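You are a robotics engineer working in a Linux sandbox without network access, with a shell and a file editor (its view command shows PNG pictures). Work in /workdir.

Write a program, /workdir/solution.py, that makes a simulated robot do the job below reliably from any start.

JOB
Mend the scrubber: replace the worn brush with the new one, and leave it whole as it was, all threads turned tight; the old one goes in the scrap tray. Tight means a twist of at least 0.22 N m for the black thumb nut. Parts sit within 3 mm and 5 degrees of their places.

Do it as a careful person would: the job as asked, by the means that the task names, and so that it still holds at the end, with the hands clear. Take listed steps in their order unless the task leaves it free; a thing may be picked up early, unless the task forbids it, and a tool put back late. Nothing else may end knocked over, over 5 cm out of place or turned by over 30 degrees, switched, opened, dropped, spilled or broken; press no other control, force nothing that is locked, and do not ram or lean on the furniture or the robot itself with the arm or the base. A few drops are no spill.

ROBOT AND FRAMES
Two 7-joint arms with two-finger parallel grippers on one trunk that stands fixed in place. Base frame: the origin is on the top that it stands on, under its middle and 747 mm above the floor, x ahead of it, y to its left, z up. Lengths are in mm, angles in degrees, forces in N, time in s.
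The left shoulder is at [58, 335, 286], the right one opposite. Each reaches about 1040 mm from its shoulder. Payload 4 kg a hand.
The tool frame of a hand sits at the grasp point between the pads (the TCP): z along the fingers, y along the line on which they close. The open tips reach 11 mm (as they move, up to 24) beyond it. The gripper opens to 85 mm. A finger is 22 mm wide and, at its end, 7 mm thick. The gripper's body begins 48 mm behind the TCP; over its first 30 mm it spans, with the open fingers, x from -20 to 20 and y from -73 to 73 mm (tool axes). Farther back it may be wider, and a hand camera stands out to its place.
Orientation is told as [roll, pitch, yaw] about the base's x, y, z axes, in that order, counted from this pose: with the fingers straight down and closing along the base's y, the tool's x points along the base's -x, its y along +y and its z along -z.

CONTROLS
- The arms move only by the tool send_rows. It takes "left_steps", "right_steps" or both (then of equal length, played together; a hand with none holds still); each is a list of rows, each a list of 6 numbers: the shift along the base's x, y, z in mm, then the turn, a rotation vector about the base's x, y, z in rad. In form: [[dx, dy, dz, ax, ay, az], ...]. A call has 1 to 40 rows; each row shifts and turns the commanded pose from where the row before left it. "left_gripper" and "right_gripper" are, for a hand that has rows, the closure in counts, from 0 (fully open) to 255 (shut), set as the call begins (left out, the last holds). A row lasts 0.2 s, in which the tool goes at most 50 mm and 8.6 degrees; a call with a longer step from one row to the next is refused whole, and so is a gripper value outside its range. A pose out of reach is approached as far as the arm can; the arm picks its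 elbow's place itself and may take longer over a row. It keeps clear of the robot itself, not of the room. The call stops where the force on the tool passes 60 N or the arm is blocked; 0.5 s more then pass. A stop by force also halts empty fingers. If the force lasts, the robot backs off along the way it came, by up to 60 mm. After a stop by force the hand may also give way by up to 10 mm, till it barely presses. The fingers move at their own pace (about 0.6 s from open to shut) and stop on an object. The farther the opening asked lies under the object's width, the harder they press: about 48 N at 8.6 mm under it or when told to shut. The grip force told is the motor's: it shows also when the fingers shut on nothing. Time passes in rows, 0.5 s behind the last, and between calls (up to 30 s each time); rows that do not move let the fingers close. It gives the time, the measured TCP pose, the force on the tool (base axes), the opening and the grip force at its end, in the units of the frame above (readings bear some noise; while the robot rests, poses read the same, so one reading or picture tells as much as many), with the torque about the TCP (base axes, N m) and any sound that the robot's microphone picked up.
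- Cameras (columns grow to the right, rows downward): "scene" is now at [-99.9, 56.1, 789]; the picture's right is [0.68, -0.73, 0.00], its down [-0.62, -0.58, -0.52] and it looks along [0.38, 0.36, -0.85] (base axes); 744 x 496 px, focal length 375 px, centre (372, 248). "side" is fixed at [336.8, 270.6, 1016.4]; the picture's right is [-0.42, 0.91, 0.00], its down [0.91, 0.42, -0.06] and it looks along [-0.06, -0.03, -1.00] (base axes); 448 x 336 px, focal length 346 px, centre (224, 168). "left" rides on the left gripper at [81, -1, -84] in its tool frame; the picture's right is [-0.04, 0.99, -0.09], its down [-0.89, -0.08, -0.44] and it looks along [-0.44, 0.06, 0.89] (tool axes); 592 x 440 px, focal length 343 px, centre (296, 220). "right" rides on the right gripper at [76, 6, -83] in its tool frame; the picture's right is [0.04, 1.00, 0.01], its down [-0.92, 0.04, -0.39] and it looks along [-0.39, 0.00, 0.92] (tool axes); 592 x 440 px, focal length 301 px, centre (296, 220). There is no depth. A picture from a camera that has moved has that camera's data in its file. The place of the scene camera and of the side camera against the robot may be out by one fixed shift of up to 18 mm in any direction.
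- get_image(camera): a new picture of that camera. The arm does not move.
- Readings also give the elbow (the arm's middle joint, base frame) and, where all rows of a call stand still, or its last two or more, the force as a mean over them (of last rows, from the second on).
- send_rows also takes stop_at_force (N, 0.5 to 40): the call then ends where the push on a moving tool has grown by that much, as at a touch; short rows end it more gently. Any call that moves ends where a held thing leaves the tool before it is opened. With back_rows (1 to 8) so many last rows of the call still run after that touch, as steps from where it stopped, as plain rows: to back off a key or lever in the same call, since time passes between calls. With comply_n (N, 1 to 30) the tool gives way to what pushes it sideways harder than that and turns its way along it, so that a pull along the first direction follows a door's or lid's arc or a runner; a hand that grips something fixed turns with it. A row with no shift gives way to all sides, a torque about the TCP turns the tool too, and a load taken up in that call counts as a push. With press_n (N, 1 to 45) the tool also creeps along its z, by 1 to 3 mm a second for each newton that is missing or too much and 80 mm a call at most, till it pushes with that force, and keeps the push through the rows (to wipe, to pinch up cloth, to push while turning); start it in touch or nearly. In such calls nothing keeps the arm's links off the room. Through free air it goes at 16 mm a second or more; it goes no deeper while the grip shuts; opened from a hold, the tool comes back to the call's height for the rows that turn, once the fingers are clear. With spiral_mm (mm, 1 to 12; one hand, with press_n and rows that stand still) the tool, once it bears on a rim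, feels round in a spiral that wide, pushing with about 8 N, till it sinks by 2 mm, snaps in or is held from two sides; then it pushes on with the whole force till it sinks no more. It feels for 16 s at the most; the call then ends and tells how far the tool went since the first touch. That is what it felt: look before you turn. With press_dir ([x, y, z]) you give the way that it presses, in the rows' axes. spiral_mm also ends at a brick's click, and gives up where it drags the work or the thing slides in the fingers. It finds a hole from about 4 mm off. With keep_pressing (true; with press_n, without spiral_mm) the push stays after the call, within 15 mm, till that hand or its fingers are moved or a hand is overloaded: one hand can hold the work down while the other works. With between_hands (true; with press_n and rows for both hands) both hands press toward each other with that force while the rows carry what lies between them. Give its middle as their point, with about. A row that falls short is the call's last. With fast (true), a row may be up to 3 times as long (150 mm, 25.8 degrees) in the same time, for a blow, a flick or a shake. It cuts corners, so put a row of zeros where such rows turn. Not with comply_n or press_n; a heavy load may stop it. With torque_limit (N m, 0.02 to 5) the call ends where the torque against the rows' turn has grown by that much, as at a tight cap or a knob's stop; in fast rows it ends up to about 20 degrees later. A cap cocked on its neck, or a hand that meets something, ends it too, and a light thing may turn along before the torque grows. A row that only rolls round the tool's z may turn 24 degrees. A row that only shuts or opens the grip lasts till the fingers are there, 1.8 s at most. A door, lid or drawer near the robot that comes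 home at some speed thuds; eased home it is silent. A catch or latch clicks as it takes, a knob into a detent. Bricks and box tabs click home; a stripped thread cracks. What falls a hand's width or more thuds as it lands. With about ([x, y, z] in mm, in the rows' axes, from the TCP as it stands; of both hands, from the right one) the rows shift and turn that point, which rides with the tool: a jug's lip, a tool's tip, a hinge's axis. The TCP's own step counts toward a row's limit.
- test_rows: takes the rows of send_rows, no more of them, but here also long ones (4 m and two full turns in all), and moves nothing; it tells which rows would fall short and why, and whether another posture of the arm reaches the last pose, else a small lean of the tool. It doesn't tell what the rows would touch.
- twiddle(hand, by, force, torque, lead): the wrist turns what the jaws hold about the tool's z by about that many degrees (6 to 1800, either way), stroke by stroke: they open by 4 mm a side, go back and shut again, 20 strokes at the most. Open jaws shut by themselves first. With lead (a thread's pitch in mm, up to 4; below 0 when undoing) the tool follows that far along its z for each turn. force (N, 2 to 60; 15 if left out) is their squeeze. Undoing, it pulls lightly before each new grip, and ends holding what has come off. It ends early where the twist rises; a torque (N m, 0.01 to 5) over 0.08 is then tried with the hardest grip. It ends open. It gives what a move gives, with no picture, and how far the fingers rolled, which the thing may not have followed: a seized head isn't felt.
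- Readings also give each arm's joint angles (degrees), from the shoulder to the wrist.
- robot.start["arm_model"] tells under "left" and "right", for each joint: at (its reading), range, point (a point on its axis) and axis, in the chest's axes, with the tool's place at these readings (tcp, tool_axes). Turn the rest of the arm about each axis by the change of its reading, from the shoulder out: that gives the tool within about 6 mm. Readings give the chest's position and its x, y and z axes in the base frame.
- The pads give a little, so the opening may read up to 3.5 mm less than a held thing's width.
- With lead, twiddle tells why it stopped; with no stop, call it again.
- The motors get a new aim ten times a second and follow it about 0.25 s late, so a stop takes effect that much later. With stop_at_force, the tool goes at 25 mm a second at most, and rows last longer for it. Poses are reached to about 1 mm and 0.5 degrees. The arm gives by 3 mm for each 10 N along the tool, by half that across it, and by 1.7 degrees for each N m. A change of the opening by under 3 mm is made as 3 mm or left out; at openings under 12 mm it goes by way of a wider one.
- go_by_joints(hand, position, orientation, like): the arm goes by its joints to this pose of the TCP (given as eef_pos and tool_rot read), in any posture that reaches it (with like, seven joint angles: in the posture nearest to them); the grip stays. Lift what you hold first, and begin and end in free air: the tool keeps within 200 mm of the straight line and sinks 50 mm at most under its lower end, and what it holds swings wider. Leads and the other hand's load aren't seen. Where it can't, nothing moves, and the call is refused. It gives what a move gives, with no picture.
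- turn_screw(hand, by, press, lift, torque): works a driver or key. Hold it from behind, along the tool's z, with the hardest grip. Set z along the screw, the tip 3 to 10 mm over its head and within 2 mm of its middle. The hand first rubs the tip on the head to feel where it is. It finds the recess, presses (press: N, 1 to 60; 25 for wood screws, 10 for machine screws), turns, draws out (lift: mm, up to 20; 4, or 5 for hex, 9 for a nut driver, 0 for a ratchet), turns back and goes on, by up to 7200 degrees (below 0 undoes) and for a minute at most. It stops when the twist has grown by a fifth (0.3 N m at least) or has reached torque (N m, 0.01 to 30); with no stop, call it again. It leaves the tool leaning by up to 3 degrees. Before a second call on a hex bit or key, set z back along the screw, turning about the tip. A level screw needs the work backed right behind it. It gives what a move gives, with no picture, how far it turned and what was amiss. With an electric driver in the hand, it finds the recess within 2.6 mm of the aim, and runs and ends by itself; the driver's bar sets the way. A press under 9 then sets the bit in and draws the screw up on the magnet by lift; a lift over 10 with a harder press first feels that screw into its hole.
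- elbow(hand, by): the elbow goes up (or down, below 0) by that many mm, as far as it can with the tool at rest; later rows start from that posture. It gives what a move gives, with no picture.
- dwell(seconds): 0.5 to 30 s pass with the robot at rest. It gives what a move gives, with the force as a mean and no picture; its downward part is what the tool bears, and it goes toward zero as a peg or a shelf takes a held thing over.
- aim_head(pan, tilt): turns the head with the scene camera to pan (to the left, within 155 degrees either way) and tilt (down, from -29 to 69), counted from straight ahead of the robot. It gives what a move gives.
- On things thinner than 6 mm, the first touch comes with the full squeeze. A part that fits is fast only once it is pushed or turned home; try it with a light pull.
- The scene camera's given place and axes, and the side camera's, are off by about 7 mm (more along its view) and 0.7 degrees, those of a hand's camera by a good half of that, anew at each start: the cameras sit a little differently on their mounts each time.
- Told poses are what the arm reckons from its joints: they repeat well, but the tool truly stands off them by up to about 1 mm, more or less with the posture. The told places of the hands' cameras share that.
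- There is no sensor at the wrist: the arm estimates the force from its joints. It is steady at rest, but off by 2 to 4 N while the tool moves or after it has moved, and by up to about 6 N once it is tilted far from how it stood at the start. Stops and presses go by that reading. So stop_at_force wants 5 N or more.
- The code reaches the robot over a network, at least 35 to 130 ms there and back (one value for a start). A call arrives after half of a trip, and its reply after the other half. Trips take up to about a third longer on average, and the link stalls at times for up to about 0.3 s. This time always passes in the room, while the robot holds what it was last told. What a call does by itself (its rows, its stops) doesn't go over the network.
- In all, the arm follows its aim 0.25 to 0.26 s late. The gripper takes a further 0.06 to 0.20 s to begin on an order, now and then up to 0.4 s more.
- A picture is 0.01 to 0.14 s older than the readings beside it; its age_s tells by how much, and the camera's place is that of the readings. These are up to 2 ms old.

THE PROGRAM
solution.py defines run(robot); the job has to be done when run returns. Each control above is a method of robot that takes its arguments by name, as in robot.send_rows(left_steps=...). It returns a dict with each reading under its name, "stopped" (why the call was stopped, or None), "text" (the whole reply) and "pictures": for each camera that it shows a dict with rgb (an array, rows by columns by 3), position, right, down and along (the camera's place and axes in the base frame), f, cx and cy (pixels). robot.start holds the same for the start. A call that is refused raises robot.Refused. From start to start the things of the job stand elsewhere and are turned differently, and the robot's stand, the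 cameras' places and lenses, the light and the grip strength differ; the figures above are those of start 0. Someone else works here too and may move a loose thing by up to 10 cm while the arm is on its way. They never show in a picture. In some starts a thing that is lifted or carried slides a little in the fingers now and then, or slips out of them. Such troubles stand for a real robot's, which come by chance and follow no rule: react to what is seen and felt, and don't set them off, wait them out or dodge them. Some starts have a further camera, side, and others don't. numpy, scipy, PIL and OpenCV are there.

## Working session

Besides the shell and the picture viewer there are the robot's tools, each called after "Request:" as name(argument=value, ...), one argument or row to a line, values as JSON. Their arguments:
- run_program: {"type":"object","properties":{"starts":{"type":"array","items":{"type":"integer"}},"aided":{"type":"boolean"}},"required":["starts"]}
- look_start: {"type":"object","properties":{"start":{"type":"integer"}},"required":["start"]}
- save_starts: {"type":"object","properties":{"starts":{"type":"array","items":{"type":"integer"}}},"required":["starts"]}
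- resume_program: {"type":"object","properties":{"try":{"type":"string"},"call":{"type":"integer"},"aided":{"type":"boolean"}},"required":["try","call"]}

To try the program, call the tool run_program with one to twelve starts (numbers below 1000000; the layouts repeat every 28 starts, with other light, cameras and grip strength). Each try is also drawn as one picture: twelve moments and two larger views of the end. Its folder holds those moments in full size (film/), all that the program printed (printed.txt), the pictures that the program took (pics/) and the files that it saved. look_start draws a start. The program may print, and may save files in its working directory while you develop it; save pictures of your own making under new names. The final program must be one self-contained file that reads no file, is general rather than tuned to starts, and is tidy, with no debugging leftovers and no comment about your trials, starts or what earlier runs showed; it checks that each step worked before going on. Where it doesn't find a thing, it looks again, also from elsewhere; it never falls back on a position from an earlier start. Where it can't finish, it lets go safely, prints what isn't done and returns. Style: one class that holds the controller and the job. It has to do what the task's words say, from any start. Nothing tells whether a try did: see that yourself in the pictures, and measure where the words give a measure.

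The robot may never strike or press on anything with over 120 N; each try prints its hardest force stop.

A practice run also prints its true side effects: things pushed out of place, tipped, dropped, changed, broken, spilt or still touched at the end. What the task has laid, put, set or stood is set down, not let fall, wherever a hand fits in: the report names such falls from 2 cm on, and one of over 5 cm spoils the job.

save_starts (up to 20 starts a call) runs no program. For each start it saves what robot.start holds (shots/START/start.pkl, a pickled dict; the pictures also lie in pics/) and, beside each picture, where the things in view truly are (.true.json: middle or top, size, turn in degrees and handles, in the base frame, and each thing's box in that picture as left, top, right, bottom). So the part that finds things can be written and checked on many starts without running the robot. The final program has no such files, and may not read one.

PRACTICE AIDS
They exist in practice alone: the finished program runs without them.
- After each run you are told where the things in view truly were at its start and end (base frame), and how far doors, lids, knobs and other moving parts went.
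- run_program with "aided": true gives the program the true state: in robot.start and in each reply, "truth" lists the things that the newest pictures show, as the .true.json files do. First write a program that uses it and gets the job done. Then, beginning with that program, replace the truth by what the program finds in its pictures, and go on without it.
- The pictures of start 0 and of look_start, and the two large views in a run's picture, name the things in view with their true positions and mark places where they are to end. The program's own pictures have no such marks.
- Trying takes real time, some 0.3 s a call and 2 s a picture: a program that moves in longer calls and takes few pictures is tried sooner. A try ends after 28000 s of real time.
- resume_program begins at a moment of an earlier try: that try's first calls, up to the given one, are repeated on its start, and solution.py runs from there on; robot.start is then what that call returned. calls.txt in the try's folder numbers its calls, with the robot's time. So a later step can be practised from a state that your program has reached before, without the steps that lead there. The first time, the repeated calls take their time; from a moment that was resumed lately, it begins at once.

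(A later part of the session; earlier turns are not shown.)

```bash
cd /workdir && sed -n 1,480p core.py
```

```text
"""Mend a boot scrubber: swap its worn side brush for the new one.

Lengths are in mm and angles in degrees; poses are 4x4 matrices in the base frame.
A part's frame lies in its top face, midway between its holes, with x along it and y toward its
bristles. The scrubber's frame lies on the bench under its middle, with y away from the worn side.
"""
from itertools import combinations, islice, product
from types import SimpleNamespace as Record

import cv2
import numpy as np
from scipy.optimize import least_squares
from scipy.spatial.transform import Rotation

# The scrubber's proportions; its true scale is measured.
STUD_SPAN, BAR_SPAN, STUD_TOP, STUD_TIP = 104.0, 192.0, 90.0, 4.0
BRUSH_TOP, BAR_TOP, NUT_TOP = 69.0, 79.0, 97.0
PLATE_HALF = np.array([90.0, 120.0])
HOLE_RADIUS, LEAD = 4.3, 1.25
BOARD_TOP, TRAY_FLOOR, TRAY_RIM = 8.0, 4.0, 32.0
LOW_THING, TALL_THING = 45.0, 265.0

# The arm.
UPPER_ARM, FOREARM, HAND = 420.8, 314.3, 309.5
NEAREST, FARTHEST = 256.0, 720.0
OPEN, SHUT = 85.0, 0.0
TOUCH = 6.0
TWIST = 0.5  # the job's 0.22 N m, plus room for the error of the torque reading

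MAP_STEP, MAP_HALF = 5.0, 520.0
UP = np.array([0.0, 0.0, 1.0])
FINGERS_DOWN = np.diag([1.0, -1.0, -1.0, 1.0])
inv, norm = np.linalg.inv, np.linalg.norm


def frame(point=(0, 0, 0), yaw=0.0, pitch=0.0, roll=0.0):
    pose = np.eye(4)
    pose[:3, :3] = Rotation.from_euler("ZXY", [yaw, roll, pitch], degrees=True).as_matrix()
    pose[:3, 3] = point
    return pose


def apply(pose, points):
    return np.asarray(points, float) @ pose[:3, :3].T + pose[:3, 3]


def shifted(pose, shift):
    pose = pose.copy()
    pose[:3, 3] += shift
    return pose


def at_height(pose, z):
    return shifted(pose, (z - pose[2, 3]) * UP)


def bearing(vector):
    return np.degrees(np.arctan2(vector[1], vector[0]))


def wrap(angle):
    return (angle + 180) % 360 - 180


def unit(vector):
    return vector / max(norm(vector), 1e-9)


def grid(xs, ys, z=0.0):
    """Points of a level grid, with rows along y and columns along x."""
    return np.stack(np.broadcast_arrays(np.asarray(xs)[None], np.asarray(ys)[:, None], z), -1)


class ScrubberMender:
    """Controller, perception and job. A step that goes wrong raises RuntimeError."""

    def __init__(self, robot):
        self.robot = robot
        self.readings = robot.start
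        self.hand = self.shoulder = self.aim = self.bracket = None
        self.mount_error = np.eye(4)
        self.scale, self.bench = 1.0, 0.0
        self.base = self.studs = self.landmarks = self.landmark_view = None
        self.relief = self.tray = self.held = None
        self.nuts, self.parts = [], []
        self.bar = self.worn = self.new = None

    # ---------------------------------------------------------------- readings

    def reading(self, name):
        return np.array(self.readings[f"{self.hand}_{name}"], float)

    def tool_pose(self, readings):
        pose = frame(readings[f"{self.hand}_eef_pos"])
        turn = Rotation.from_euler("xyz", readings[f"{self.hand}_tool_rot"], degrees=True)
        pose[:3, :3] = turn.as_matrix() @ np.diag([-1.0, 1.0, -1.0])
        return pose

    @property
    def tool(self):
        return self.tool_pose(self.readings)

    @property
    def opening(self):
        return float(self.reading("gripper_width"))

    def use(self, hand):
        """Make this the hand that all motions and pictures refer to."""
        start = self.robot.start
        joints = start["arm_model"][hand]["point"]
        self.hand = hand
        self.shoulder = np.add(start["chest position"], [*joints[0][:2], joints[1][2]])
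        self.bracket = inv(self.tool_pose(start)) @ self.picture(start["pictures"][hand]).eye
        self.aim = self.tool

    # ---------------------------------------------------------------- reach

    def wrist(self, pose):
        """The wrist's place, seen from the shoulder."""
        return pose[:3, 3] - HAND * pose[:3, 2] - self.shoulder

    def attitude(self, pose):
        """The tool's lean (a rotation vector), and its heading from straight away from the shoulder."""
        axis = pose[:3, 2]
        lean = unit(np.array([axis[1], -axis[0], 0])) * np.arccos(np.clip(-axis[2], -1, 1))
        heading = bearing(Rotation.from_rotvec(-lean).apply(pose[:3, 0]))
        return lean, wrap(heading - bearing(self.wrist(pose)))

    def strain(self, pose):
        """How near a pose brings the joints to their ends: 0 at ease, infinite out of reach."""
        wrist = self.wrist(pose)
        span, radius = norm(wrist), norm(wrist[:2])
        if not NEAREST <= span <= FARTHEST or radius < 170:
            return np.inf
        bend = np.arccos((span**2 + FOREARM**2 - UPPER_ARM**2) / (2 * span * FOREARM))
        slope = np.arcsin(wrist[2] / span) - bend
        forearm = np.append(wrist[:2] / radius * np.cos(slope), np.sin(slope)) @ pose[:3, :3]
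        roll, heading = bearing(forearm), self.attitude(pose)[1]
        if not 18 < np.degrees(np.arccos(forearm[2])) < 108 or abs(roll - heading) > 70:
            return np.inf
        roll = max(abs(roll), abs(heading))
        if roll > 160:
            return np.inf
        return (roll / 150) ** 4 + max(0, 1 - min(span - NEAREST, FARTHEST - span) / 25)

    def within_reach(self, pose):
        """The pose, moved level toward or away from the shoulder as far as the arm needs."""
        wrist = self.wrist(pose)
        radius = norm(wrist[:2])
        ends = np.sqrt(np.maximum(np.square([NEAREST, FARTHEST]) - wrist[2] ** 2, 170**2))
        return shifted(pose, wrist * [1, 1, 0] * (np.clip(radius, *ends) / radius - 1))

    @staticmethod
    def tip_reach(opening):
        """How far the finger tips stand beyond the TCP; they swing on 57 mm links."""
        return np.sqrt(57.15**2 - (opening / 2 - 5.9) ** 2) - 32.85

    def hand_outline(self, opening):
        """Outermost points of fingers, body and camera, in the tool's frame."""
        half, (x, y, z) = opening / 2, self.bracket[:3, 3]
        levels = [(11, half + 8, self.tip_reach(opening)), (14, half + 22, -10), (20, half + 31, -45),
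                  (35, 35, -110), (35, 35, -180), (35, 35, -250)]
        body = [(i * dx, j * dy, dz) for dx, dy, dz in levels for i in (-1, 1) for j in (-1, 1)]
        return np.array(body + list(product((x - 10, x + 22), (y - 40, y, y + 40), [z + 15])))

    # ---------------------------------------------------------------- motion

    def send(self, poses, opening=None, **options):
        """Run the tool through the poses, one row each. Tells whether a stop ended that early."""
        if opening is not None:
            options[f"{self.hand}_gripper"] = int(np.clip(round((OPEN - opening) * 3), 0, 255))
        for first in range(0, len(poses), 40):
            chain = [self.aim] + poses[first:first + 40]
            options[f"{self.hand}_steps"] = [
                np.append(b[:3, 3] - a[:3, 3], Rotation.from_matrix((b @ inv(a))[:3, :3]).as_rotvec()).tolist()
                for a, b in zip(chain, chain[1:])]
            self.readings = self.robot.send_rows(**options)
            stopped, short = self.readings["stopped"], "out of reach" in self.readings["text"]
            self.aim = self.tool if stopped or short else chain[-1]
            self.check_grip()
            if stopped and options.keys() & {"stop_at_force", "torque_limit", "spiral_mm"}:
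                return True
            if stopped or norm((self.tool - chain[-1])[:3, 3]) > 12:
                raise RuntimeError(f"the arm did not get there ({stopped or 'out of reach'})")
        return False

    def glide(self, start, goal, pace):
        """Poses from start to goal, turning the way round that the wrist's roll allows."""
        (lean0, heading0), (lean1, heading1) = self.attitude(start), self.attitude(goal)
        side0, side1 = bearing(self.wrist(start)), bearing(self.wrist(goal))
        turn, shift = wrap(side1 - side0) + heading1 - heading0, goal[:3, 3] - start[:3, 3]
        count = 1 + int(max(norm(shift) / pace, (abs(turn) + np.degrees(norm(lean1 - lean0))) / 8))
        poses = []
        for share in np.arange(1, count + 1) / count:
            pose = frame(start[:3, 3] + share * shift, side0 + heading0 + share * turn) @ FINGERS_DOWN
            pose[:3, :3] = Rotation.from_rotvec(lean0 + share * (lean1 - lean0)).as_matrix() @ pose[:3, :3]
            poses.append(pose)
        return poses

    def move(self, *stations, opening=None):
        """Move through free air, and learn from where the tool ends how its aim is off."""
        poses = []
        for start, goal in zip((self.aim,) + stations, stations):
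            poses += self.glide(start, goal, 25 if self.held else 35) + [goal]
        self.send([self.within_reach(pose) for pose in poses[:-1]] + poses[-1:], opening)
        gain = 1.0 if norm((self.tool - self.aim)[:3, 3]) > 2 else 0.3
        miss = inv(self.aim) @ self.tool
        share = frame(gain * miss[:3, 3])
        share[:3, :3] = (Rotation.from_matrix(miss[:3, :3]) ** gain).as_matrix()
        self.aim = self.aim @ share

    def travel(self, goal, opening=None):
        """Go to a pose by way of a height at which hand and load clear the scrubber."""
        def clear(pose):
            points = self.hand_outline(self.opening)
            if self.held:
                points = np.vstack([points, apply(inv(self.held.grasp), self.held.corners)])
            lack = self.bench + NUT_TOP * self.scale + 12 - apply(pose, points)[:, 2].min()
            return shifted(pose, max(lack, 0) * UP)

        start, end = clear(self.aim), clear(goal)
        if self.tall_between(start[:3, 3], end[:3, 3]):
            z = max(start[2, 3], end[2, 3])
            start, end = at_height(start, z), at_height(end, z)
        self.move(start, end, goal, opening=opening)

    def settle(self, goal):
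        """Reach a pose as exactly as the joints' friction lets the arm."""
        for _ in range(4):
            miss = apply(self.tool, [[50, 0, 25], [-50, 0, 25]]) - apply(goal, [[50, 0, 25], [-50, 0, 25]])
            if norm(miss[:, :2], axis=1).max() < 0.6 and abs(miss[:, 2]).max() < 1.2:
                return
            self.move(goal)

    def feel(self, shift, pace=2.0, force=TOUCH):
        """Shift the tool till it touches something. Tells whether it did."""
        goal = shifted(self.aim, shift)
        for _ in range(6):
            before = self.tool[:3, 3]
            if not self.send(self.glide(self.aim, goal, pace), stop_at_force=force):
                return False
            rest = (goal - self.tool)[:3, 3] @ unit(shift)
            self.aim = shifted(goal, -rest * unit(shift))
            if norm(self.tool[:3, 3] - before) < 1.0:
                break
        return True

    def grip(self, opening):
        self.send([self.aim], opening)

    def stow(self, hand):
        """Draw an arm up and in, out of the other one's way."""
        self.use(hand)
        side = -20 * np.sign(self.shoulder[1])
        place = apply(frame(self.shoulder, side), [250, 0, 195])
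        self.move(self.within_reach(at_height(self.aim, 400)),
                  frame(place, side + 0.7 * self.attitude(self.aim)[1]) @ FINGERS_DOWN)

    def straighten(self):
        """High over the bench, put the elbow on top and the wrist's roll at its middle."""
        side = bearing(self.wrist(self.aim))
        radius = np.clip(norm(self.wrist(self.aim)[:2]), 300, 450)
        goal = frame(apply(frame(self.shoulder, side), [radius, 0, 100]), side) @ FINGERS_DOWN
        self.move(self.within_reach(at_height(self.aim, goal[2, 3])), goal)
        like = self.reading("joint angles") * [0, 1, 0, 1, 0, 1, 0]
        like[0] = side * self.robot.start["arm_model"][self.hand]["axis"][0][2]
        try:
            self.readings = self.robot.go_by_joints(hand=self.hand, position=goal[:3, 3].tolist(),
                                                    orientation=[0, 0, float(wrap(side + 180))], like=like.tolist())
        except self.robot.Refused:
            self.readings = self.robot.elbow(hand=self.hand, by=100)
        self.aim = self.tool

    # ---------------------------------------------------------------- pictures

    @staticmethod
    def picture(data):
        eye = np.eye(4)
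        eye[:3] = np.column_stack([data["right"], data["down"], data["along"], data["position"]])
        lens = np.array([[data["f"], 0, data["cx"] - 0.5], [0, data["f"], data["cy"] - 0.5], [0, 0, 1]])
        rgb = np.asarray(data["rgb"], np.float32)
        return Record(rgb=rgb, eye=eye, lens=lens, clear=np.ones(rgb.shape[:2], np.uint8))

    def photo(self):
        """A picture from the working hand, with the pixels that fingers and load hide marked."""
        shot = self.picture(self.robot.get_image(camera=self.hand)["pictures"][self.hand])
        shot.eye = shot.eye @ self.mount_error
        half = self.opening / 2
        finger = np.array([*product((-17, 17), (half - 6, half + 16), (self.tip_reach(self.opening) + 5, -15)),
                           *product((-25, 25), (half - 10, half + 36), (-15, -45))])
        bodies = [finger, finger * [1, -1, 1]]
        if self.held:
            bodies.append(apply(inv(self.held.grasp), self.held.corners * 1.1))
        for body in bodies:
            outline = self.project(shot, apply(self.tool, body)).clip(-5000, 5000).astype(np.int32)
            cv2.fillConvexPoly(shot.clear, cv2.convexHull(outline), 0)
        return shot

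    @staticmethod
    def project(shot, points):
        seen = apply(inv(shot.eye), points) @ shot.lens.T
        return seen[..., :2] / np.maximum(seen[..., 2:], 1.0)

    def colours(self, shot, points):
        pixels = self.project(shot, points).astype(np.float32)
        return cv2.remap(shot.rgb, pixels, None, cv2.INTER_CUBIC, borderMode=cv2.BORDER_REPLICATE).clip(0, 255)

    def tones(self, shot, points):
        """Colours on a log scale, on which light and colour cast only add a constant."""
        return np.log(self.colours(shot, points) + 10)

    def visible(self, shot, points):
        return cv2.remap(shot.clear, self.project(shot, points).astype(np.float32), None, cv2.INTER_NEAREST) > 0

    def aimed(self, point, distance, heading, pitch=0.0, roll=0.0, aside=0.0):
        """The tool pose at which the hand's camera has the point in the open part of its picture."""
        pose = frame(yaw=bearing(point - self.shoulder) + heading, pitch=pitch, roll=roll) @ FINGERS_DOWN
        return shifted(pose, point - apply(pose @ self.bracket, distance * unit(np.array([aside, -0.08, 1]))))

    def look_at(self, point, distance, aside=0.0):
        """Take a picture of a point from as straight above as the arm easily can."""
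        now, options = self.attitude(self.aim)[1], []
        for heading, pitch in product(range(-120, 121, 15), (-15, 0, -30, -45)):
            wanted = self.aimed(point, distance, heading, pitch, aside=aside)
            pose = self.within_reach(wanted)
            pose = shifted(pose, unit((pose - wanted)[:3, 3]))
            cost = norm((pose - wanted)[:3, 3]) / 15 + abs(pitch + 15) / 15 + abs(heading - now) / 120
            options.append((cost + self.strain(pose) + self.clash(pose, self.opening) / 10, pose))
        cost, pose = min(options, key=lambda option: option[0])
        if not np.isfinite(cost):
            raise RuntimeError("there is no place to look from")
        self.travel(pose, None if self.held else OPEN)
        return self.photo()

    # ---------------------------------------------------------------- finding holes

    def find_holes(self, shot, plane, reach):
        """Round holes in evenly coloured faces that lie near the origin of a plane."""
        step = 0.6 if reach < 120 else 0.9
        ticks = np.arange(-reach - 11, reach + 11, step)
        points = grid(ticks, ticks)
        flat = cv2.GaussianBlur(self.tones(shot, apply(plane, points)), (0, 0), 0.5 / step)
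        radius = norm(grid(np.arange(-18, 19), np.arange(-18, 19)), axis=2) * step - HOLE_RADIUS * self.scale

        def mean(image, zone):
            return cv2.filter2D(image, -1, zone / zone.sum())

        ring, disc = (radius > 1.7) & (radius < 5.5), radius < -0.5
        face = mean(flat, ring)
        spread = (mean(flat**2, ring) - face**2).sum(2).clip(0)
        contrast = (mean(flat**2, disc) - 2 * face * mean(flat, disc) + face**2).sum(2).clip(0)
        score = np.sqrt(contrast / (spread + 0.0016))
        peaks = (score == cv2.dilate(score, np.ones((15, 15)))) & (score > 2.5) & (abs(points).max(2) < reach)
        holes = [self.fit_rim(shot, plane, point) for point in points[peaks][np.argsort(-score[peaks])[:30]]]
        size = np.array(shot.rgb.shape[1::-1])
        return [hole for hole in holes if hole.roundness > 0.72 and 0.7 < hole.size < 1.4
                and (abs(self.project(shot, hole.at) - size / 2) < size / 2 - 6).all()]

    def fit_rim(self, shot, plane, centre):
        """Fit a circle to where the face's colour ends, on rays that run in toward a hole."""
        angles = np.linspace(0, 2 * np.pi, 48, endpoint=False)
        rays = np.column_stack([np.cos(angles), np.sin(angles), np.zeros(48)])
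        model, each, radius = rays + UP, np.arange(48), HOLE_RADIUS * self.scale
        for span in (2.5, 1.5, 1.2):
            steps = np.arange(-span, span + 1.2, 0.1)
            profile = self.colours(shot, apply(plane, centre + rays[:, None] * (radius + steps)[:, None]))
            profile = (2 * profile + np.roll(profile, 1, 0) + np.roll(profile, -1, 0)) / 4
            face = profile[:, steps > span].mean(1)
            change = norm(profile - face[:, None], axis=2) + 1e-6
            depth = change.max(1)
            last = len(steps) - 1 - (change >= depth[:, None] / 2)[:, ::-1].argmax(1).clip(1)
            inner, outer = change[each, last], change[each, last + 1]
            edge = steps[last] + 0.1 * np.clip((inner - depth / 2) / np.maximum(inner - outer, 1e-6), 0, 1)
            weight = trust = np.minimum(depth / np.median(depth), 1)
            for tolerance in (1, 0.5, 0.25, 0.25):
                fit = np.linalg.lstsq(model * weight[:, None], edge * weight, rcond=None)[0]
                error = edge - model @ fit
                weight = trust / (1 + (error / tolerance) ** 2)
            centre, radius = centre + fit * [1, 1, 0], np.clip(radius + fit[2], 2.5, 7)
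        red, _, blue = np.log(np.median(face, 0) + 10)
        return Record(at=apply(plane, centre), eye=shot.eye[:3, 3], size=radius / HOLE_RADIUS / self.scale,
                      roundness=np.mean(abs(error) < 0.3), warmth=red - blue)

    def hole_near(self, shot, plane, reach):
        holes = self.find_holes(shot, plane, reach)
        return min(holes, key=lambda hole: norm(hole.at - plane[:3, 3]), default=None)

    @staticmethod
    def off_ray(hole, point):
        return norm(np.cross(point - hole.eye, unit(hole.at - hole.eye)))

    @staticmethod
    def triangulate(*sightings):
        rays = [unit(hole.at - hole.eye) for hole in sightings]
        across = [np.eye(3) - np.outer(ray, ray) for ray in rays]
        return np.linalg.solve(sum(across), sum(a @ hole.eye for a, hole in zip(across, sightings)))

    # ---------------------------------------------------------------- finding the scrubber

    def match_scrubber(self, shot, centre, reach):
        """The best match (score, pose, scale) of two bright bars, each with two dark nuts."""
        brightness = np.log(shot.rgb.min(2) + 15)
        x, y, _ = np.moveaxis(grid(np.arange(-81, 82, 3), np.arange(-21, 22, 3)), 2, 0)
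        bar = np.clip((14.5 - abs(y)) / 3, 0, 1) * np.clip((np.hypot(abs(x) - STUD_SPAN / 2, y) - 13.5) / 3, 0, 1)
        bar = cv2.GaussianBlur(bar, (0, 0), 0.8)
        bar = (bar - bar.mean()) / bar.std() / bar.size
        cells, gap, best = int(reach / 3), int(BAR_SPAN / 6), (-np.inf, None, None)
        for scale, yaw in product((0.9, 0.95, 1.0, 1.05, 1.1), range(0, 180, 6)):
            plane = frame(centre, yaw) @ np.diag([3 * scale, 3 * scale, 1, 1]) @ frame([-cells, -cells, 0])
            flat = cv2.warpPerspective(brightness, shot.lens @ (inv(shot.eye) @ plane)[:3, [0, 1, 3]],
                                       (2 * cells, 2 * cells), flags=cv2.INTER_LINEAR | cv2.WARP_INVERSE_MAP,
                                       borderMode=cv2.BORDER_REPLICATE)
            mean = cv2.blur(flat, bar.shape[::-1])
            fit = cv2.filter2D(flat, -1, bar) / np.sqrt(cv2.blur(flat**2, bar.shape[::-1]) - mean**2 + 0.03)
            fit = cv2.dilate(fit, np.ones((3, 3)))
            dark_middle = np.minimum(mean[:-2 * gap], mean[2 * gap:]) - cv2.blur(flat, (40, 30))[gap:-gap]
            score = np.minimum(fit[:-2 * gap], fit[2 * gap:]) + 0.3 * dark_middle.clip(-1, 0.8)
            _, top, _, (column, row) = cv2.minMaxLoc(score)
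            if top > best[0]:
                best = top, frame(apply(plane, [column, row + gap, 0]), yaw), scale
        return best

    def overviews(self):
        """Batches of wide pictures: those at hand first, then new ones from other places."""
        yield [self.picture(data) for data in self.robot.start["pictures"].values()]
        pan = self.robot.start["head pan, tilt"][0]
        for hand in ("left", "right") if pan > 0 else ("right", "left"):
            self.use(hand)
            high = self.within_reach(at_height(self.aim, 400))
            for heading in np.sign(self.attitude(high)[1]) * np.array([100, 10, -80]):
                self.use(hand)
                self.move(high, frame(high[:3, 3], bearing(self.wrist(high)) + heading) @ FINGERS_DOWN)
                high = self.aim
                yield [self.photo()]
            self.stow(hand)
        for pan in (pan, -60, 0, 60):
            self.robot.aim_head(pan=pan, tilt=50)
            yield [self.picture(self.robot.get_image(camera="scene")["pictures"]["scene"])]

    def find_scrubber(self):
        """Find the scrubber and bring the nearer arm over it. Gives its nuts' rough places."""
        for shots in self.overviews():
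            score, pose, _ = max((self.match_scrubber(shot, [400, 0, BAR_TOP], 900) for shot in shots),
                                 key=lambda match: match[0])
            if score < 0.72:
                continue
            worker, idler = ("left", "right") if pose[1, 3] > 0 else ("right", "left")
            self.stow(idler)
            self.use(worker)
            self.straighten()
            shot = self.look_at(pose[:3, 3], 350)
            score, pose, self.scale = self.match_scrubber(shot, pose[:3, 3], 330)
            corners = grid([-STUD_SPAN / 2, STUD_SPAN / 2], [-BAR_SPAN / 2, BAR_SPAN / 2], NUT_TOP - BAR_TOP)
            nuts = apply(pose, corners.reshape(4, 3) * self.scale)
            if sum(self.hole_near(shot, frame(nut), 14) is not None for nut in nuts) >= 2:
                return nuts
        raise RuntimeError("the scrubber was not found")

    def calibrate(self, nuts):
        """From views all round, solve for the nuts' places and for how the camera sits on the hand."""
        shots, sightings, middle = [], [], nuts.mean(0)
        for heading, pitch, roll in ((0, 0, 20), (-45, 0, 0), (-130, 0, 0), (-85, -28, 0),
                                     (0, 0, -20), (85, -28, 0), (130, 0, 0), (45, 0, 0)):
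            self.move(self.within_reach(self.aimed(middle, 255, heading, pitch, roll)))
            shots.append(self.photo())
            for index, nut in enumerate(nuts):
                hole = self.hole_near(shots[-1], frame(nut), 26)
                if hole:
                    sightings.append((shots[-1], index, self.project(shots[-1], hole.at)))
        if min(sum(seen[1] == index for seen in sightings) for index in range(4)) < 4:
            raise RuntimeError("the nuts were not seen from enough sides")

        def errors(guess):
            mount, places = frame(guess[:3], *guess[3:6]), guess[6:].reshape(4, 3)
            return np.concatenate([self.project(Record(eye=shot.eye @ mount, lens=shot.lens), places[index]) - pixel
                                   for shot, index, pixel in sightings] + [guess[:3] / 20, guess[3:6] / 2])

        fit = least_squares(errors, np.append(np.zeros(6), nuts), loss="soft_l1", f_scale=0.5)
        if np.percentile(abs(fit.fun), 85) > 1.0:
            raise RuntimeError("the views of the scrubber do not agree")
```

```bash
cd /workdir && sed -n 480,1100p core.py
```

```text
            raise RuntimeError("the views of the scrubber do not agree")
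        correction = frame(fit.x[:3], *fit.x[3:6])
        self.mount_error = self.mount_error @ correction
        for shot in shots:
            shot.eye = shot.eye @ correction
        return fit.x[6:].reshape(4, 3), shots

    def goldness(self, shots, brush_pose):
        """How golden a brush's bristles are; worn ones are grey."""
        points = apply(brush_pose, grid(np.arange(-35, 36), np.arange(17, 25), -12) * self.scale)
        tones = np.concatenate([self.tones(shot, points)[self.visible(shot, points)] for shot in shots])
        return np.percentile(tones[:, 0] - tones[:, 2], 75)

    def measure_scrubber(self):
        """Set up the scrubber's frame, its scale and its parts, and tell the worn side from the good one."""
        nuts, shots = self.calibrate(self.find_scrubber())
        across = nuts[2:].mean(0) - nuts[:2].mean(0)
        self.scale = norm(across) / BAR_SPAN
        self.bench = np.sort(nuts[:, 2])[1] - NUT_TOP * self.scale
        bases = [at_height(frame(nuts.mean(0), bearing(across) + turn), self.bench) for turn in (-90, 90)]
        gold = [self.goldness(shots, base @ frame(self.scale * np.array([0, -BAR_SPAN / 2, BRUSH_TOP])))
                for base in bases]
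        if abs(gold[0] - gold[1]) < 0.15:
            raise RuntimeError("the worn brush cannot be told from the good one")
        self.base, nuts = (bases[0], nuts) if gold[0] < gold[1] else (bases[1], nuts[::-1])
        self.studs = apply(inv(self.base), nuts) * [1, 1, 0]
        self.nuts = [self.part("thumb nut", 30, 30, 18, frame(nut)) for nut in nuts]
        self.bar = self.part("clamp bar", 164, 26, 10, self.seat(BAR_TOP))
        self.worn = self.part("worn brush", 164, 40, 58, self.seat(BRUSH_TOP))
        self.new = self.part("new brush", 164, 52, 58, None)
        self.parts = self.nuts + [self.bar, self.worn, self.new]
        shot = self.look_at(nuts[2:].mean(0), 170)
        holes = [self.hole_near(shot, nut.pose, 3) for nut in self.nuts[2:]]
        if not all(holes):
            raise RuntimeError("the scrubber did not stay where it was measured")
        self.landmarks = apply(inv(self.base), [hole.at for hole in holes])
        self.landmark_view = inv(self.base) @ self.aim

    def part(self, name, length, width, height, pose):
        is_nut = length == width
        back = -width / 2 if is_nut else -13
        corners = np.array([*product((-length / 2, length / 2), (back, back + width), (-height, 0))])
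        holes = np.array([[0, 0, 0]] if is_nut else [[-STUD_SPAN / 2, 0, 0], [STUD_SPAN / 2, 0, 0]])
        return Record(name=name, width=width * self.scale, height=height * self.scale, corners=corners * self.scale,
                      holes=holes * self.scale, is_nut=is_nut, is_brush=height > width,
                      pose=pose, mounted=pose is not None, grasp=None)

    def seat(self, top, stud=None):
        """The pose of a part with its top at this height: on one stud, or on the worn side's two."""
        place = self.studs[:2].mean(0) if stud is None else self.studs[stud]
        return self.base @ frame(place + top * self.scale * UP, bearing(self.studs[1] - self.studs[0]))

    def track_scrubber(self):
        """Follow any shift of the loose scrubber by the two nuts that stay on it."""
        for reach in (12, 130, 12, 130, 12):
            expected = apply(self.base, self.landmarks)
            view = self.base @ self.landmark_view
            if reach < 50 and np.isfinite(self.strain(view)):
                self.travel(view, None if self.held else OPEN)
                shot = self.photo()
            else:
                shot = self.look_at(expected.mean(0), 160 + reach)
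            holes = self.find_holes(shot, frame(expected.mean(0)), STUD_SPAN * self.scale / 2 + reach)
            pairs = [np.array([a.at, b.at]) for a, b in product(holes, holes)
                     if abs(norm(a.at - b.at) - norm(expected[0] - expected[1])) < 1.2]
            if not pairs:
                continue
            seen = min(pairs, key=lambda pair: norm(pair - expected))
            turn = bearing(seen[1] - seen[0]) - bearing(expected[1] - expected[0])
            shift = frame(seen.mean(0), turn) @ frame(-expected.mean(0))
            self.base = shift @ self.base
            for part in self.parts:
                if part.mounted:
                    part.pose = shift @ part.pose
            if reach < 50:
                return
        raise RuntimeError("the scrubber was not found again")

    # ---------------------------------------------------------------- the bench

    def map_bench(self):
        """Map from above where the bench is bare, where low things lie and where tall ones may stand."""
        shots = [self.look_at(apply(self.base, [0, y, 0]), 450) for y in (260, 0, -280)]
        ticks = np.arange(-MAP_HALF, MAP_HALF, MAP_STEP)
        points = apply(self.base, grid(ticks, ticks))
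        beside = (abs(grid(ticks, ticks)[..., :2]) - PLATE_HALF * self.scale).max(2)
        shots += [self.look_at(apply(self.base, [x, -200, 0]), 450) for x in (-120, 120)]
        hues, seen = [], []
        for shot in shots:
            tones = cv2.GaussianBlur(self.tones(shot, points), (0, 0), 1)
            hues.append(tones[..., [0, 2]] - tones[..., [1]])
            outline = self.project(shot, apply(self.base, self.scrubber_corners())).astype(np.int32)
            view = Record(**{**vars(shot), "clear": cv2.fillConvexPoly(shot.clear.copy(), cv2.convexHull(outline), 0)})
            seen.append(self.visible(view, points))
        hues, seen = np.array(hues), np.array(seen)
        around = hues[seen & (beside > 10) & (beside < 90)]
        top_hue = np.median(around[around.sum(1) <= np.median(around.sum(1))], 0)
        other = seen & (norm(hues - top_hue, axis=3) > 0.16)
        red = hues[..., 0] - top_hue[0] > 0.5
        tall = ((other & ~red).sum(0) > seen.sum(0) / 2) | (~seen.any(0) & (beside > 60))
        tall = cv2.morphologyEx(tall.astype(np.uint8), cv2.MORPH_OPEN, np.ones((9, 9)))
        used = cv2.morphologyEx((other.any(0) | ~seen.any(0)).astype(np.uint8), cv2.MORPH_OPEN, np.ones((2, 2)))
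        heights = cv2.dilate(np.maximum(tall * TALL_THING, used * LOW_THING), np.ones((3, 3)))
        self.relief = Record(heights=heights, points=points, corner=self.base @ frame([-MAP_HALF, -MAP_HALF, 0]))
        return shots

    def scrubber_corners(self):
        return np.array([*product(*zip(-PLATE_HALF, PLATE_HALF), (0, NUT_TOP))]) * self.scale

    def height_at(self, points, but=None):
        """The height over the bench of whatever stands under each point."""
        heights = np.zeros(points.shape[:-1])
        if self.relief:
            cells = np.round(apply(inv(self.relief.corner), points) / MAP_STEP).astype(int)
            cells = cells.clip(0, len(self.relief.heights) - 1)
            heights = self.relief.heights[cells[..., 1], cells[..., 0]]
            things = [part for part in self.parts if part.pose is not None and not part.mounted]
            for thing in things + [self.tray, Record(pose=self.base, corners=self.scrubber_corners())]:
                if thing is not None and thing is not but and thing is not self.held:
                    local = apply(inv(thing.pose), points)[..., :2]
                    over = ((local > thing.corners[0, :2] - 8) & (local < thing.corners[-1, :2] + 8)).all(-1)
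                    heights = np.maximum(heights, over * (thing.pose[2, 3] + thing.corners[-1, 2] - self.bench))
        return heights

    def clash(self, pose, opening, but=None):
        """How deep, summed over its outline, the hand would dip into things at this pose."""
        points = apply(pose, self.hand_outline(opening))
        return np.maximum(self.height_at(points, but) + self.bench - points[:, 2], 0).sum()

    def tall_between(self, start, goal):
        lane = grid(np.arange(40, norm((goal - start)[:2]) - 40, 15), [-70, -35, 0, 35, 70])
        return (self.height_at(apply(frame(start, bearing(goal - start)), lane)) >= TALL_THING).any()

    def parking_places(self, part):
        """Poses for a part on bare bench, the roomy and near ones first."""
        points = self.relief.points
        heights = self.height_at(points, part)
        room, headroom = (cv2.distanceTransform((heights < limit).astype(np.uint8), cv2.DIST_L2, 5) * MAP_STEP
                          for limit in (1, TALL_THING))
        source = self.seat(0)[:3, 3]
        cost = norm(points - source, axis=2) - 2 * np.minimum(room, 60) - np.minimum(headroom, 130)
        cost[(room < part.width / 2 + 15) | (headroom < 60)] = np.inf
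        cost, points = cost[::3, ::3].ravel(), points[::3, ::3].reshape(-1, 3)
        footprint = grid(*np.linspace(part.corners[0, :2] - 12, part.corners[-1, :2] + 12, 12).T)
        for index in np.argsort(cost)[:np.isfinite(cost).sum()]:
            if not self.tall_between(source, points[index]):
                for yaw in range(0, 360, 20):
                    pose = frame(points[index] + part.height * UP, yaw)
                    if not self.height_at(apply(pose, footprint), part).any():
                        yield pose

    def see_tray(self, shot):
        """Look for the scrap tray, a red rectangle. Tells whether the picture shows it whole."""
        ticks = np.arange(-600, 600, 2.0)
        plane = shifted(self.base, TRAY_RIM * UP)
        points = apply(plane, grid(ticks, ticks))
        tones, seen = cv2.GaussianBlur(self.tones(shot, points), (0, 0), 1), self.visible(shot, points)
        for level in (0.5, 0.65, 0.8, 0.95, 0.35):
            red = ((tones[..., 0] - tones[..., 1] > level) & seen).astype(np.uint8)
            red = cv2.morphologyEx(red, cv2.MORPH_OPEN, np.ones((3, 3)))
            for outline in cv2.findContours(red, cv2.RETR_EXTERNAL, cv2.CHAIN_APPROX_SIMPLE)[0]:
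                outline = ticks[outline].astype(np.float32)
                centre, sides, yaw = cv2.minAreaRect(outline)
                length, width = max(sides), min(sides)
                if 205 < length < 285 and 125 < width < 180 and cv2.contourArea(outline) > 0.75 * length * width:
                    corners = np.array([*product((-length / 2, length / 2), (-width / 2, width / 2), (-TRAY_RIM, 0))])
                    self.tray = Record(pose=plane @ frame([*centre, 0], yaw + 90 * (sides[1] > sides[0])),
                                       corners=corners)
                    return True
        return False

    def search_points(self, guess, spacing):
        """Places to look at for a thing: where it should be, round there, then round the scrubber."""
        rings = [apply(frame(middle, yaw), [radius, 0, 0]) for middle, radius in
                 ((guess, spacing), ([*self.base[:2, 3], guess[2]], 300)) for yaw in range(0, 360, 60)]
        return [guess] + [point for point in rings if 150 < norm((point - self.shoulder)[:2]) < 950
                          and self.height_at(point) < TALL_THING]

    def find_tray(self):
        guess = self.tray.pose[:3, 3] if self.tray else apply(self.base, [0, -280, TRAY_RIM])
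        if not any(self.see_tray(self.look_at(point, 400)) for point in self.search_points(guess, 120)):
            raise RuntimeError("the scrap tray was not found")

    def in_tray(self, part, pose, margin):
        return (abs(apply(inv(self.tray.pose) @ pose, part.corners)[:, :2]) < self.tray.corners[-1, :2] - margin).all()

    def tray_places(self, part):
        """Poses for a part on the tray's floor, from the middle outward."""
        offsets = sorted(product((0, -15, 15), (0, -15, 15, -30, 30), (0, -12, 12)), key=norm)
        for (x, y, yaw), flip in product(offsets, (0, 180)):
            pose = self.tray.pose @ frame([x, y, TRAY_FLOOR - TRAY_RIM + part.height], yaw + flip)
            pose = pose @ frame(-part.corners.mean(0) * [1, 1, 0])
            if self.in_tray(part, pose, 14):
                yield pose

    # ---------------------------------------------------------------- finding parts

    def sightings(self, part, shot, centre, reach):
        """Groups of holes in a picture that could be this part's, the nearest to centre first."""
        taken = [hole for other in self.parts if other is not part and other.pose is not None
                 and (other.is_nut or not other.mounted) for hole in apply(other.pose, other.holes)]
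        holes = [hole for hole in self.find_holes(shot, frame(centre), reach + part.holes[-1, 0])
                 if all(self.off_ray(hole, point) > 5 for point in taken)]
        pairs = [(a, b) for a, b in combinations(holes, 2)
                 if 0.8 < norm(a.at - b.at) / STUD_SPAN / self.scale < 1.3 and self.one_face(shot, a.at, b.at)]
        paired = [id(hole) for pair in pairs for hole in pair]
        groups = [(hole,) for hole in holes if id(hole) not in paired] if part.is_nut else pairs
        return sorted(groups, key=lambda group: norm(np.mean([hole.at for hole in group], 0) - centre))

    def one_face(self, shot, start, end):
        """Whether one unbroken face runs from one hole to the other."""
        strip = grid(np.arange(9, norm(end - start) - 9), np.arange(-4, 5))
        tones = self.tones(shot, apply(frame(start, bearing(end - start)), strip)).mean(0)
        return norm(tones[3:] - tones[:-3], axis=1).max() < 0.35

    def pose_from(self, part, points, shot):
        """A part's pose from its holes; the streaky side of a brush is that of its bristles."""
        along = points[-1] - points[0]
        pose = frame(np.mean(points, 0), bearing(along), -np.degrees(np.arcsin(unit(along)[2])))
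        if not part.is_brush:
            return pose
        zone = grid(np.arange(-55, 55, 0.7), np.arange(17, 25), -8) * self.scale
        return max((pose, pose @ frame(yaw=180)),
                   key=lambda way: np.median(abs(np.diff(self.tones(shot, apply(way, zone)).mean((0, 2))))))

    def see_part(self, part, reach):
        """Correct a part's pose from where the hand is. Tells whether the part was there."""
        shot = self.photo()
        if abs(part.pose[2, 0]) > 0.03 or part.is_nut:
            holes = [self.hole_near(shot, part.pose @ frame(hole), reach) for hole in part.holes]
            points = np.array([hole.at for hole in holes]) if all(holes) else None
        else:
            points = None
            for a, b in self.sightings(part, shot, part.pose[:3, 3], reach)[:1]:
                points = a.eye + (np.array([a.at, b.at]) - a.eye) * STUD_SPAN * self.scale / norm(a.at - b.at)
                points = points[np.argsort(points @ part.pose[:3, 0])]
        if points is None or norm(points - apply(part.pose, part.holes), axis=1).max() > reach:
            return False
        turn = 0 if part.is_nut else bearing(points[1] - points[0]) - bearing(part.pose[:3, 0])
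        part.pose = frame(points.mean(0), turn) @ shifted(part.pose, -part.pose[:3, 3])
        return True

    def find_part(self, part, guess):
< truncated lines 244-323 >
...f.tool)[:3, 3]) > 2.5:
            raise RuntimeError(f"the fingers met something at the {part.name}")
        self.grip(SHUT)
        rolled = not np.allclose(grasp.pose, grasp.level)
        if not -5 < self.opening - part.width < (20 if rolled else 4):
            raise RuntimeError(f"the fingers did not close on the {part.name}")
        slide = apply(inv(part.pose), self.tool[:3, 3]) - grasp.pose[:3, 3]
        self.held, part.grasp = part, shifted(grasp.level, slide * [1, 0, 1])
        if part.mounted:
            self.draw_off(part)
        else:
            if not rolled:
                self.see_held(3)
            self.move(self.within_reach(shifted(self.aim, 20 * UP)))

    def held_pose(self):
        return self.tool @ inv(self.held.grasp)

    def check_grip(self):
        part = self.held
        if part and (self.opening < part.width - 8 or "left the" in (self.readings["stopped"] or "")):
            part.pose, self.held = at_height(self.held_pose(), self.bench + part.height), None
            raise RuntimeError(f"the {part.name} slipped out of the fingers")

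    def see_held(self, tolerance):
        """Correct the grasp by where the held part's holes show."""
        part, shot, pose = self.held, self.photo(), self.held_pose()
        seen = [(hole, self.hole_near(shot, pose @ frame(hole), 12)) for hole in part.holes]
        model = np.array([hole for hole, found in seen if found])
        found = np.array([apply(inv(pose), found.at) for _, found in seen if found])
        if not len(found) or norm(found - model, axis=1).max() > tolerance:
            raise RuntimeError(f"the {part.name} does not sit in the fingers as it should")
        nearest = norm(apply(pose, found) - shot.eye[:3, 3], axis=1).argmin()
        turn = bearing(found[-1] - found[0])
        part.grasp = inv(frame(found[nearest], turn) @ frame(-model[nearest])) @ part.grasp

    def draw_off(self, part):
        """Lift the held part straight off the studs."""
        rise = self.seat(STUD_TOP)[2, 3] + part.height + 8 - self.held_pose()[2, 3]
        if self.feel(rise * UP, pace=4, force=12):
            raise RuntimeError(f"the {part.name} sticks on the studs")
        part.mounted = False

    def release(self):
        part = self.held
        part.pose, self.held = self.held_pose(), None
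        part.pose = frame(part.pose[:3, 3], bearing(part.pose[:3, 0]))
        self.grip(self.loose_opening(part))
        self.move(self.within_reach(self.aim @ frame(-35 * UP)))

    def set_down(self, places, *next_grasps):
        """Set the held part down at one of the places, and see that it stands there."""
        part = self.held
        place = self.best_place(part, places, part.grasp, *next_grasps)
        if place is None:
            raise RuntimeError(f"there is no room to set the {part.name} down")
        self.travel(shifted(place @ part.grasp, 16 * UP))
        if not self.feel(-30 * UP):
            raise RuntimeError(f"nothing bears the {part.name}")
        self.release()
        self.move(self.within_reach(self.aim @ frame(-35 * UP)), opening=OPEN)
        part.pose = at_height(part.pose, place[2, 3])
        if not self.see_part(part, 15):
            self.find_part(part, place[:3, 3])

    def slip_on(self, seat):
        """Lower the held part over the studs till it lies at its seat."""
        part, tips = self.held, self.seat(STUD_TOP)[2, 3]
        above = at_height(seat, tips + part.height + 5)
        self.travel(above @ part.grasp)
        self.see_held(1.0)
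        self.settle(above @ part.grasp)
        self.feel((seat[2, 3] - 5 - self.held_pose()[2, 3]) * UP, pace=1.5)
        if self.held_pose()[2, 3] - part.height > tips - 2:
            self.send([self.aim] * 3, press_n=8, spiral_mm=4, press_dir=[0, 0, -1])
            self.aim = self.tool
        if self.held_pose()[2, 3] > seat[2, 3] + 1.5:
            self.feel((seat[2, 3] - 6 - self.held_pose()[2, 3]) * UP, force=15)
        if abs(self.held_pose()[2, 3] - seat[2, 3]) > 2:
            raise RuntimeError(f"the {part.name} did not go onto the studs")
        part.mounted = True

    # ---------------------------------------------------------------- threads

    def plan_strokes(self, stud):
        """The lean of the tool and the range of headings in which a nut is best turned."""
        nut, place = self.nuts[stud], self.seat(NUT_TOP, stud)[:3, 3]
        headings = bearing(place - self.shoulder) + np.arange(-130, 131, 10)
        options = []
        for pitch in (0, 8, -8, 16, -16, 24, -24):
            grasp = self.grasp(nut, 0, pitch)
            costs = [self.effort(nut, frame(place, yaw) @ grasp) + self.strain(frame(place + 15 * UP, yaw) @ grasp)
                     for yaw in headings]
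            for first, last in combinations(range(len(headings)), 2):
                if 6 <= last - first <= 20:
                    cost = max(costs[first:last + 1]) + abs(pitch) / 8 + 60 / (last - first)
                    options.append(Record(cost=cost, grasp=grasp, pitch=pitch,
                                          ends=(headings[first], headings[last])))
        best = min(options, key=lambda option: option.cost)
        if not np.isfinite(best.cost):
            raise RuntimeError("a thumb nut is out of reach")
        return best

    def straddle(self, stud, end):
        """Put the open fingers round a nut on its stud, at one end of their stroke."""
        nut = self.nuts[stud]
        for _ in range(3):
            strokes = self.plan_strokes(stud)
            self.travel(self.within_reach(frame(nut.pose[:3, 3] + 50 * UP, strokes.ends[end]) @ strokes.grasp), 60)
            if self.see_part(nut, 8):
                goal = frame(nut.pose[:3, 3], strokes.ends[end]) @ strokes.grasp
                self.move(shifted(goal, 18 * UP), opening=self.loose_opening(nut))
                if self.feel((goal - self.aim)[:3, 3], pace=3):
                    raise RuntimeError("the fingers met something at a thumb nut")
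                return strokes
            self.track_scrubber()
        raise RuntimeError("a thumb nut is not on its stud")

    def sweep(self, nut, strokes, start, end, rise=0.0, pace=12.0, **options):
        """Turn the hand about a nut's axis. Gives the angle that it got through."""
        count = int(np.ceil(abs(end - start) / (min(pace, 8) if strokes.pitch else pace))) + 1
        self.send([frame(nut.pose[:3, 3] + share * rise * UP, start + share * (end - start)) @ strokes.grasp
                   for share in np.linspace(0, 1, count)], **options)
        middle = (start + end) / 2
        return abs(middle + wrap(bearing(self.tool[:3, 0]) - middle) - start)

    def take_nut(self, nut, strokes, heading):
        """Let go of a nut, turn back to a heading and grip it anew."""
        middle = np.mean(strokes.ends)
        now = middle + wrap(bearing(self.tool[:3, 0]) - middle)
        if abs(now - heading) > 2:
            self.grip(self.loose_opening(nut))
            self.sweep(nut, strokes, now, heading)
        self.grip(SHUT)
        if abs(self.opening - nut.width) > 5:
            raise RuntimeError("the fingers did not close on the thumb nut")

    def unscrew(self, stud):
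        """Turn a nut loose, stroke by stroke, till a light pull lifts it off its stud."""
        nut, strokes = self.nuts[stud], self.straddle(stud, 0)
        start, end = strokes.ends
        free_height = self.seat(STUD_TOP - STUD_TIP)[2, 3] + nut.height
        for _ in range(int(10 * 360 / (end - start))):
            self.take_nut(nut, strokes, start)
            rise = LEAD * (end - start) / 360
            self.sweep(nut, strokes, start, end, rise)
            nut.pose = at_height(nut.pose, min(nut.pose[2, 3] + rise, free_height))
            if nut.pose[2, 3] > free_height - 1.5 and self.comes_off():
                self.held, nut.grasp = nut, strokes.grasp
                return self.draw_off(nut)
        raise RuntimeError("a thumb nut does not come off")

    def comes_off(self):
        """Pull lightly at what the fingers hold, and tell whether it follows."""
        start, low = self.aim, self.tool[2, 3]
        for pull in (2.5, 5.0):
            self.send([shifted(start, pull * UP)] * 3)
            if self.tool[2, 3] < low + pull - 1.5 or self.reading("contact_force")[2] < -5:
                self.send([start])
                return False
        return True

    def tighten(self, stud, strokes):
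        """Turn a nut down till it twice in a row resists with the full twist."""
        nut, (end, start) = self.nuts[stud], strokes.ends
        home, resisted = self.seat(NUT_TOP, stud)[2, 3], False
        remaining = 360 * (nut.pose[2, 3] - home) / LEAD
        while remaining > -1000:
            self.take_nut(nut, strokes, start)
            sink = min(LEAD * (start - end) / 360, nut.pose[2, 3] - home)
            turned = self.sweep(nut, strokes, start, end, -sink - 0.5, pace=4 if resisted else 9, torque_limit=TWIST)
            nut.pose = shifted(nut.pose, -sink * turned / (start - end) * UP)
            remaining -= max(turned, 20)
            if resisted and self.readings["stopped"] and turned < 25:
                self.grip(self.loose_opening(nut))
                self.move(self.within_reach(shifted(self.aim, 35 * UP)))
                return
            resisted = bool(self.readings["stopped"])
        raise RuntimeError("a thumb nut does not get tight")

    # ---------------------------------------------------------------- the job

    def survey(self):
        self.relief = None
        self.measure_scrubber()
        if not any(self.see_tray(shot) for shot in self.map_bench()[2:]):
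            self.find_tray()
        away = unit((self.base - self.tray.pose)[:3, 3] * [1, 1, 0])
        guess = self.base[:3, 3] + 300 * away + (BOARD_TOP + self.new.height) * UP
        self.find_part(self.new, guess)
        board = norm((self.relief.points - self.new.pose[:3, 3])[..., :2], axis=2) < 200
        self.relief.heights[board] = np.minimum(self.relief.heights[board], BOARD_TOP)

    def grasp_toward(self, part, places):
        """The easiest grasp of a part in which it can also be set down at one of the places."""
        return next((grasp for grasp in self.grasps(part)
                     if self.best_place(part, places(part), grasp.pose) is not None), None)

    def remove_nut(self, stud):
        nut = self.nuts[stud]
        if nut.mounted:
            self.unscrew(stud)
        else:
            self.pick(nut, lambda: self.grasp_toward(nut, self.parking_places))
        self.set_down(self.parking_places(nut))

    def remove_bar(self):
        self.track_scrubber()
        self.pick(self.bar, lambda: self.grasp_toward(self.bar, self.parking_places))
        self.set_down(self.parking_places(self.bar))

    def scrap_worn_brush(self):
        self.track_scrubber()
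        self.pick(self.worn, lambda: self.grasp_toward(self.worn, self.tray_places))
        any(self.see_tray(self.look_at(self.tray.pose[:3, 3], 350, aside)) for aside in (0.55, -0.55))
        self.set_down(self.tray_places(self.worn))
        self.find_tray()
        if not self.in_tray(self.worn, self.worn.pose, 0):
            raise RuntimeError("the worn brush is not in the tray")

    def grasp_for_seat(self, part, seats):
        """The grasp in which taking a part and putting it in one of the seats is easiest."""
        options = [(grasp.cost + self.effort(part, seat @ grasp.pose), grasp)
                   for grasp in self.grasps(part) for seat in seats]
        cost, grasp = min(options, key=lambda option: option[0], default=(np.inf, None))
        return grasp if np.isfinite(cost) else None

    def bring_near(self, part, seat):
        """Fetch a part that lies awkwardly to a place from which it can be put in its seat."""
        fitting = self.grasps(Record(**{**vars(part), "pose": seat}))[:1]
        if not fitting:
            raise RuntimeError(f"the seat of the {part.name} is out of reach")
        self.pick(part, lambda: next((
            grasp for grasp in self.grasps(part, range(-40, 41, 4) if part.is_brush else (0,))[:12]
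            if self.best_place(part, self.parking_places(part), grasp.level, fitting[0].pose) is not None), None))
        self.set_down(self.parking_places(part), fitting[0].pose)

    def fit(self, part, top):
        """Put the new brush or the bar on the two studs."""
        def seats():
            return [self.seat(top) @ frame(yaw=yaw) for yaw in ((0,) if part.is_brush else (0, 180))]

        if self.grasp_for_seat(part, seats()) is None:
            self.bring_near(part, self.seat(top))
        self.track_scrubber()
        self.pick(part, lambda: self.grasp_for_seat(part, seats()))
        self.slip_on(min(seats(), key=lambda seat: self.effort(part, seat @ part.grasp)))
        self.release()

    def fit_nut(self, stud):
        nut = self.nuts[stud]
        if nut.mounted:
            self.remove_nut(stud)
        self.track_scrubber()
        strokes = self.plan_strokes(stud)
        self.pick(nut, lambda: next((grasp for grasp in self.grasps(nut) if grasp.pitch == strokes.pitch), None))
        nut.grasp = frame(yaw=-bearing(nut.grasp[:3, 0])) @ nut.grasp
        seat = frame(self.seat(STUD_TOP - STUD_TIP, stud)[:3, 3] + nut.height * UP, strokes.ends[1])
        self.slip_on(seat)
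        nut.pose, self.held = seat, None
        self.tighten(stud, strokes)
        self.find_part(nut, nut.pose[:3, 3])
        if abs(nut.pose[2, 3] - self.seat(NUT_TOP, stud)[2, 3]) > 2.5:
            raise RuntimeError("a thumb nut jams above the bar")

    def check_nut(self, stud):
        self.tighten(stud, self.straddle(stud, 1))

    def let_go(self):
        """After a mishap: set down what is held, and bring the hand clear."""
        self.aim = self.tool
        if self.held and not self.held.mounted:
            self.set_down(self.parking_places(self.held))
        else:
            self.held = None
            self.grip(min(self.opening + 14, OPEN))
            self.move(self.within_reach(shifted(self.aim, 50 * UP)))

    def attempt(self, step, *arguments):
        """Do one step, starting it afresh after a mishap. Tells whether it got done."""
        for _ in range(5):
            try:
                step(*arguments)
                return True
            except (RuntimeError, self.robot.Refused) as mishap:
                print(f"Mishap: {mishap}.")
            for _ in range(2):
                try:
                    self.let_go()
                    break
                except (RuntimeError, self.robot.Refused) as mishap:
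                    print(f"Mishap while letting go: {mishap}.")
        return False

    def mend(self):
        steps = [("find the scrubber, the tray and the new brush", self.survey),
                 ("take off the first nut", self.remove_nut, 0),
                 ("take off the second nut", self.remove_nut, 1),
                 ("take off the clamp bar", self.remove_bar),
```

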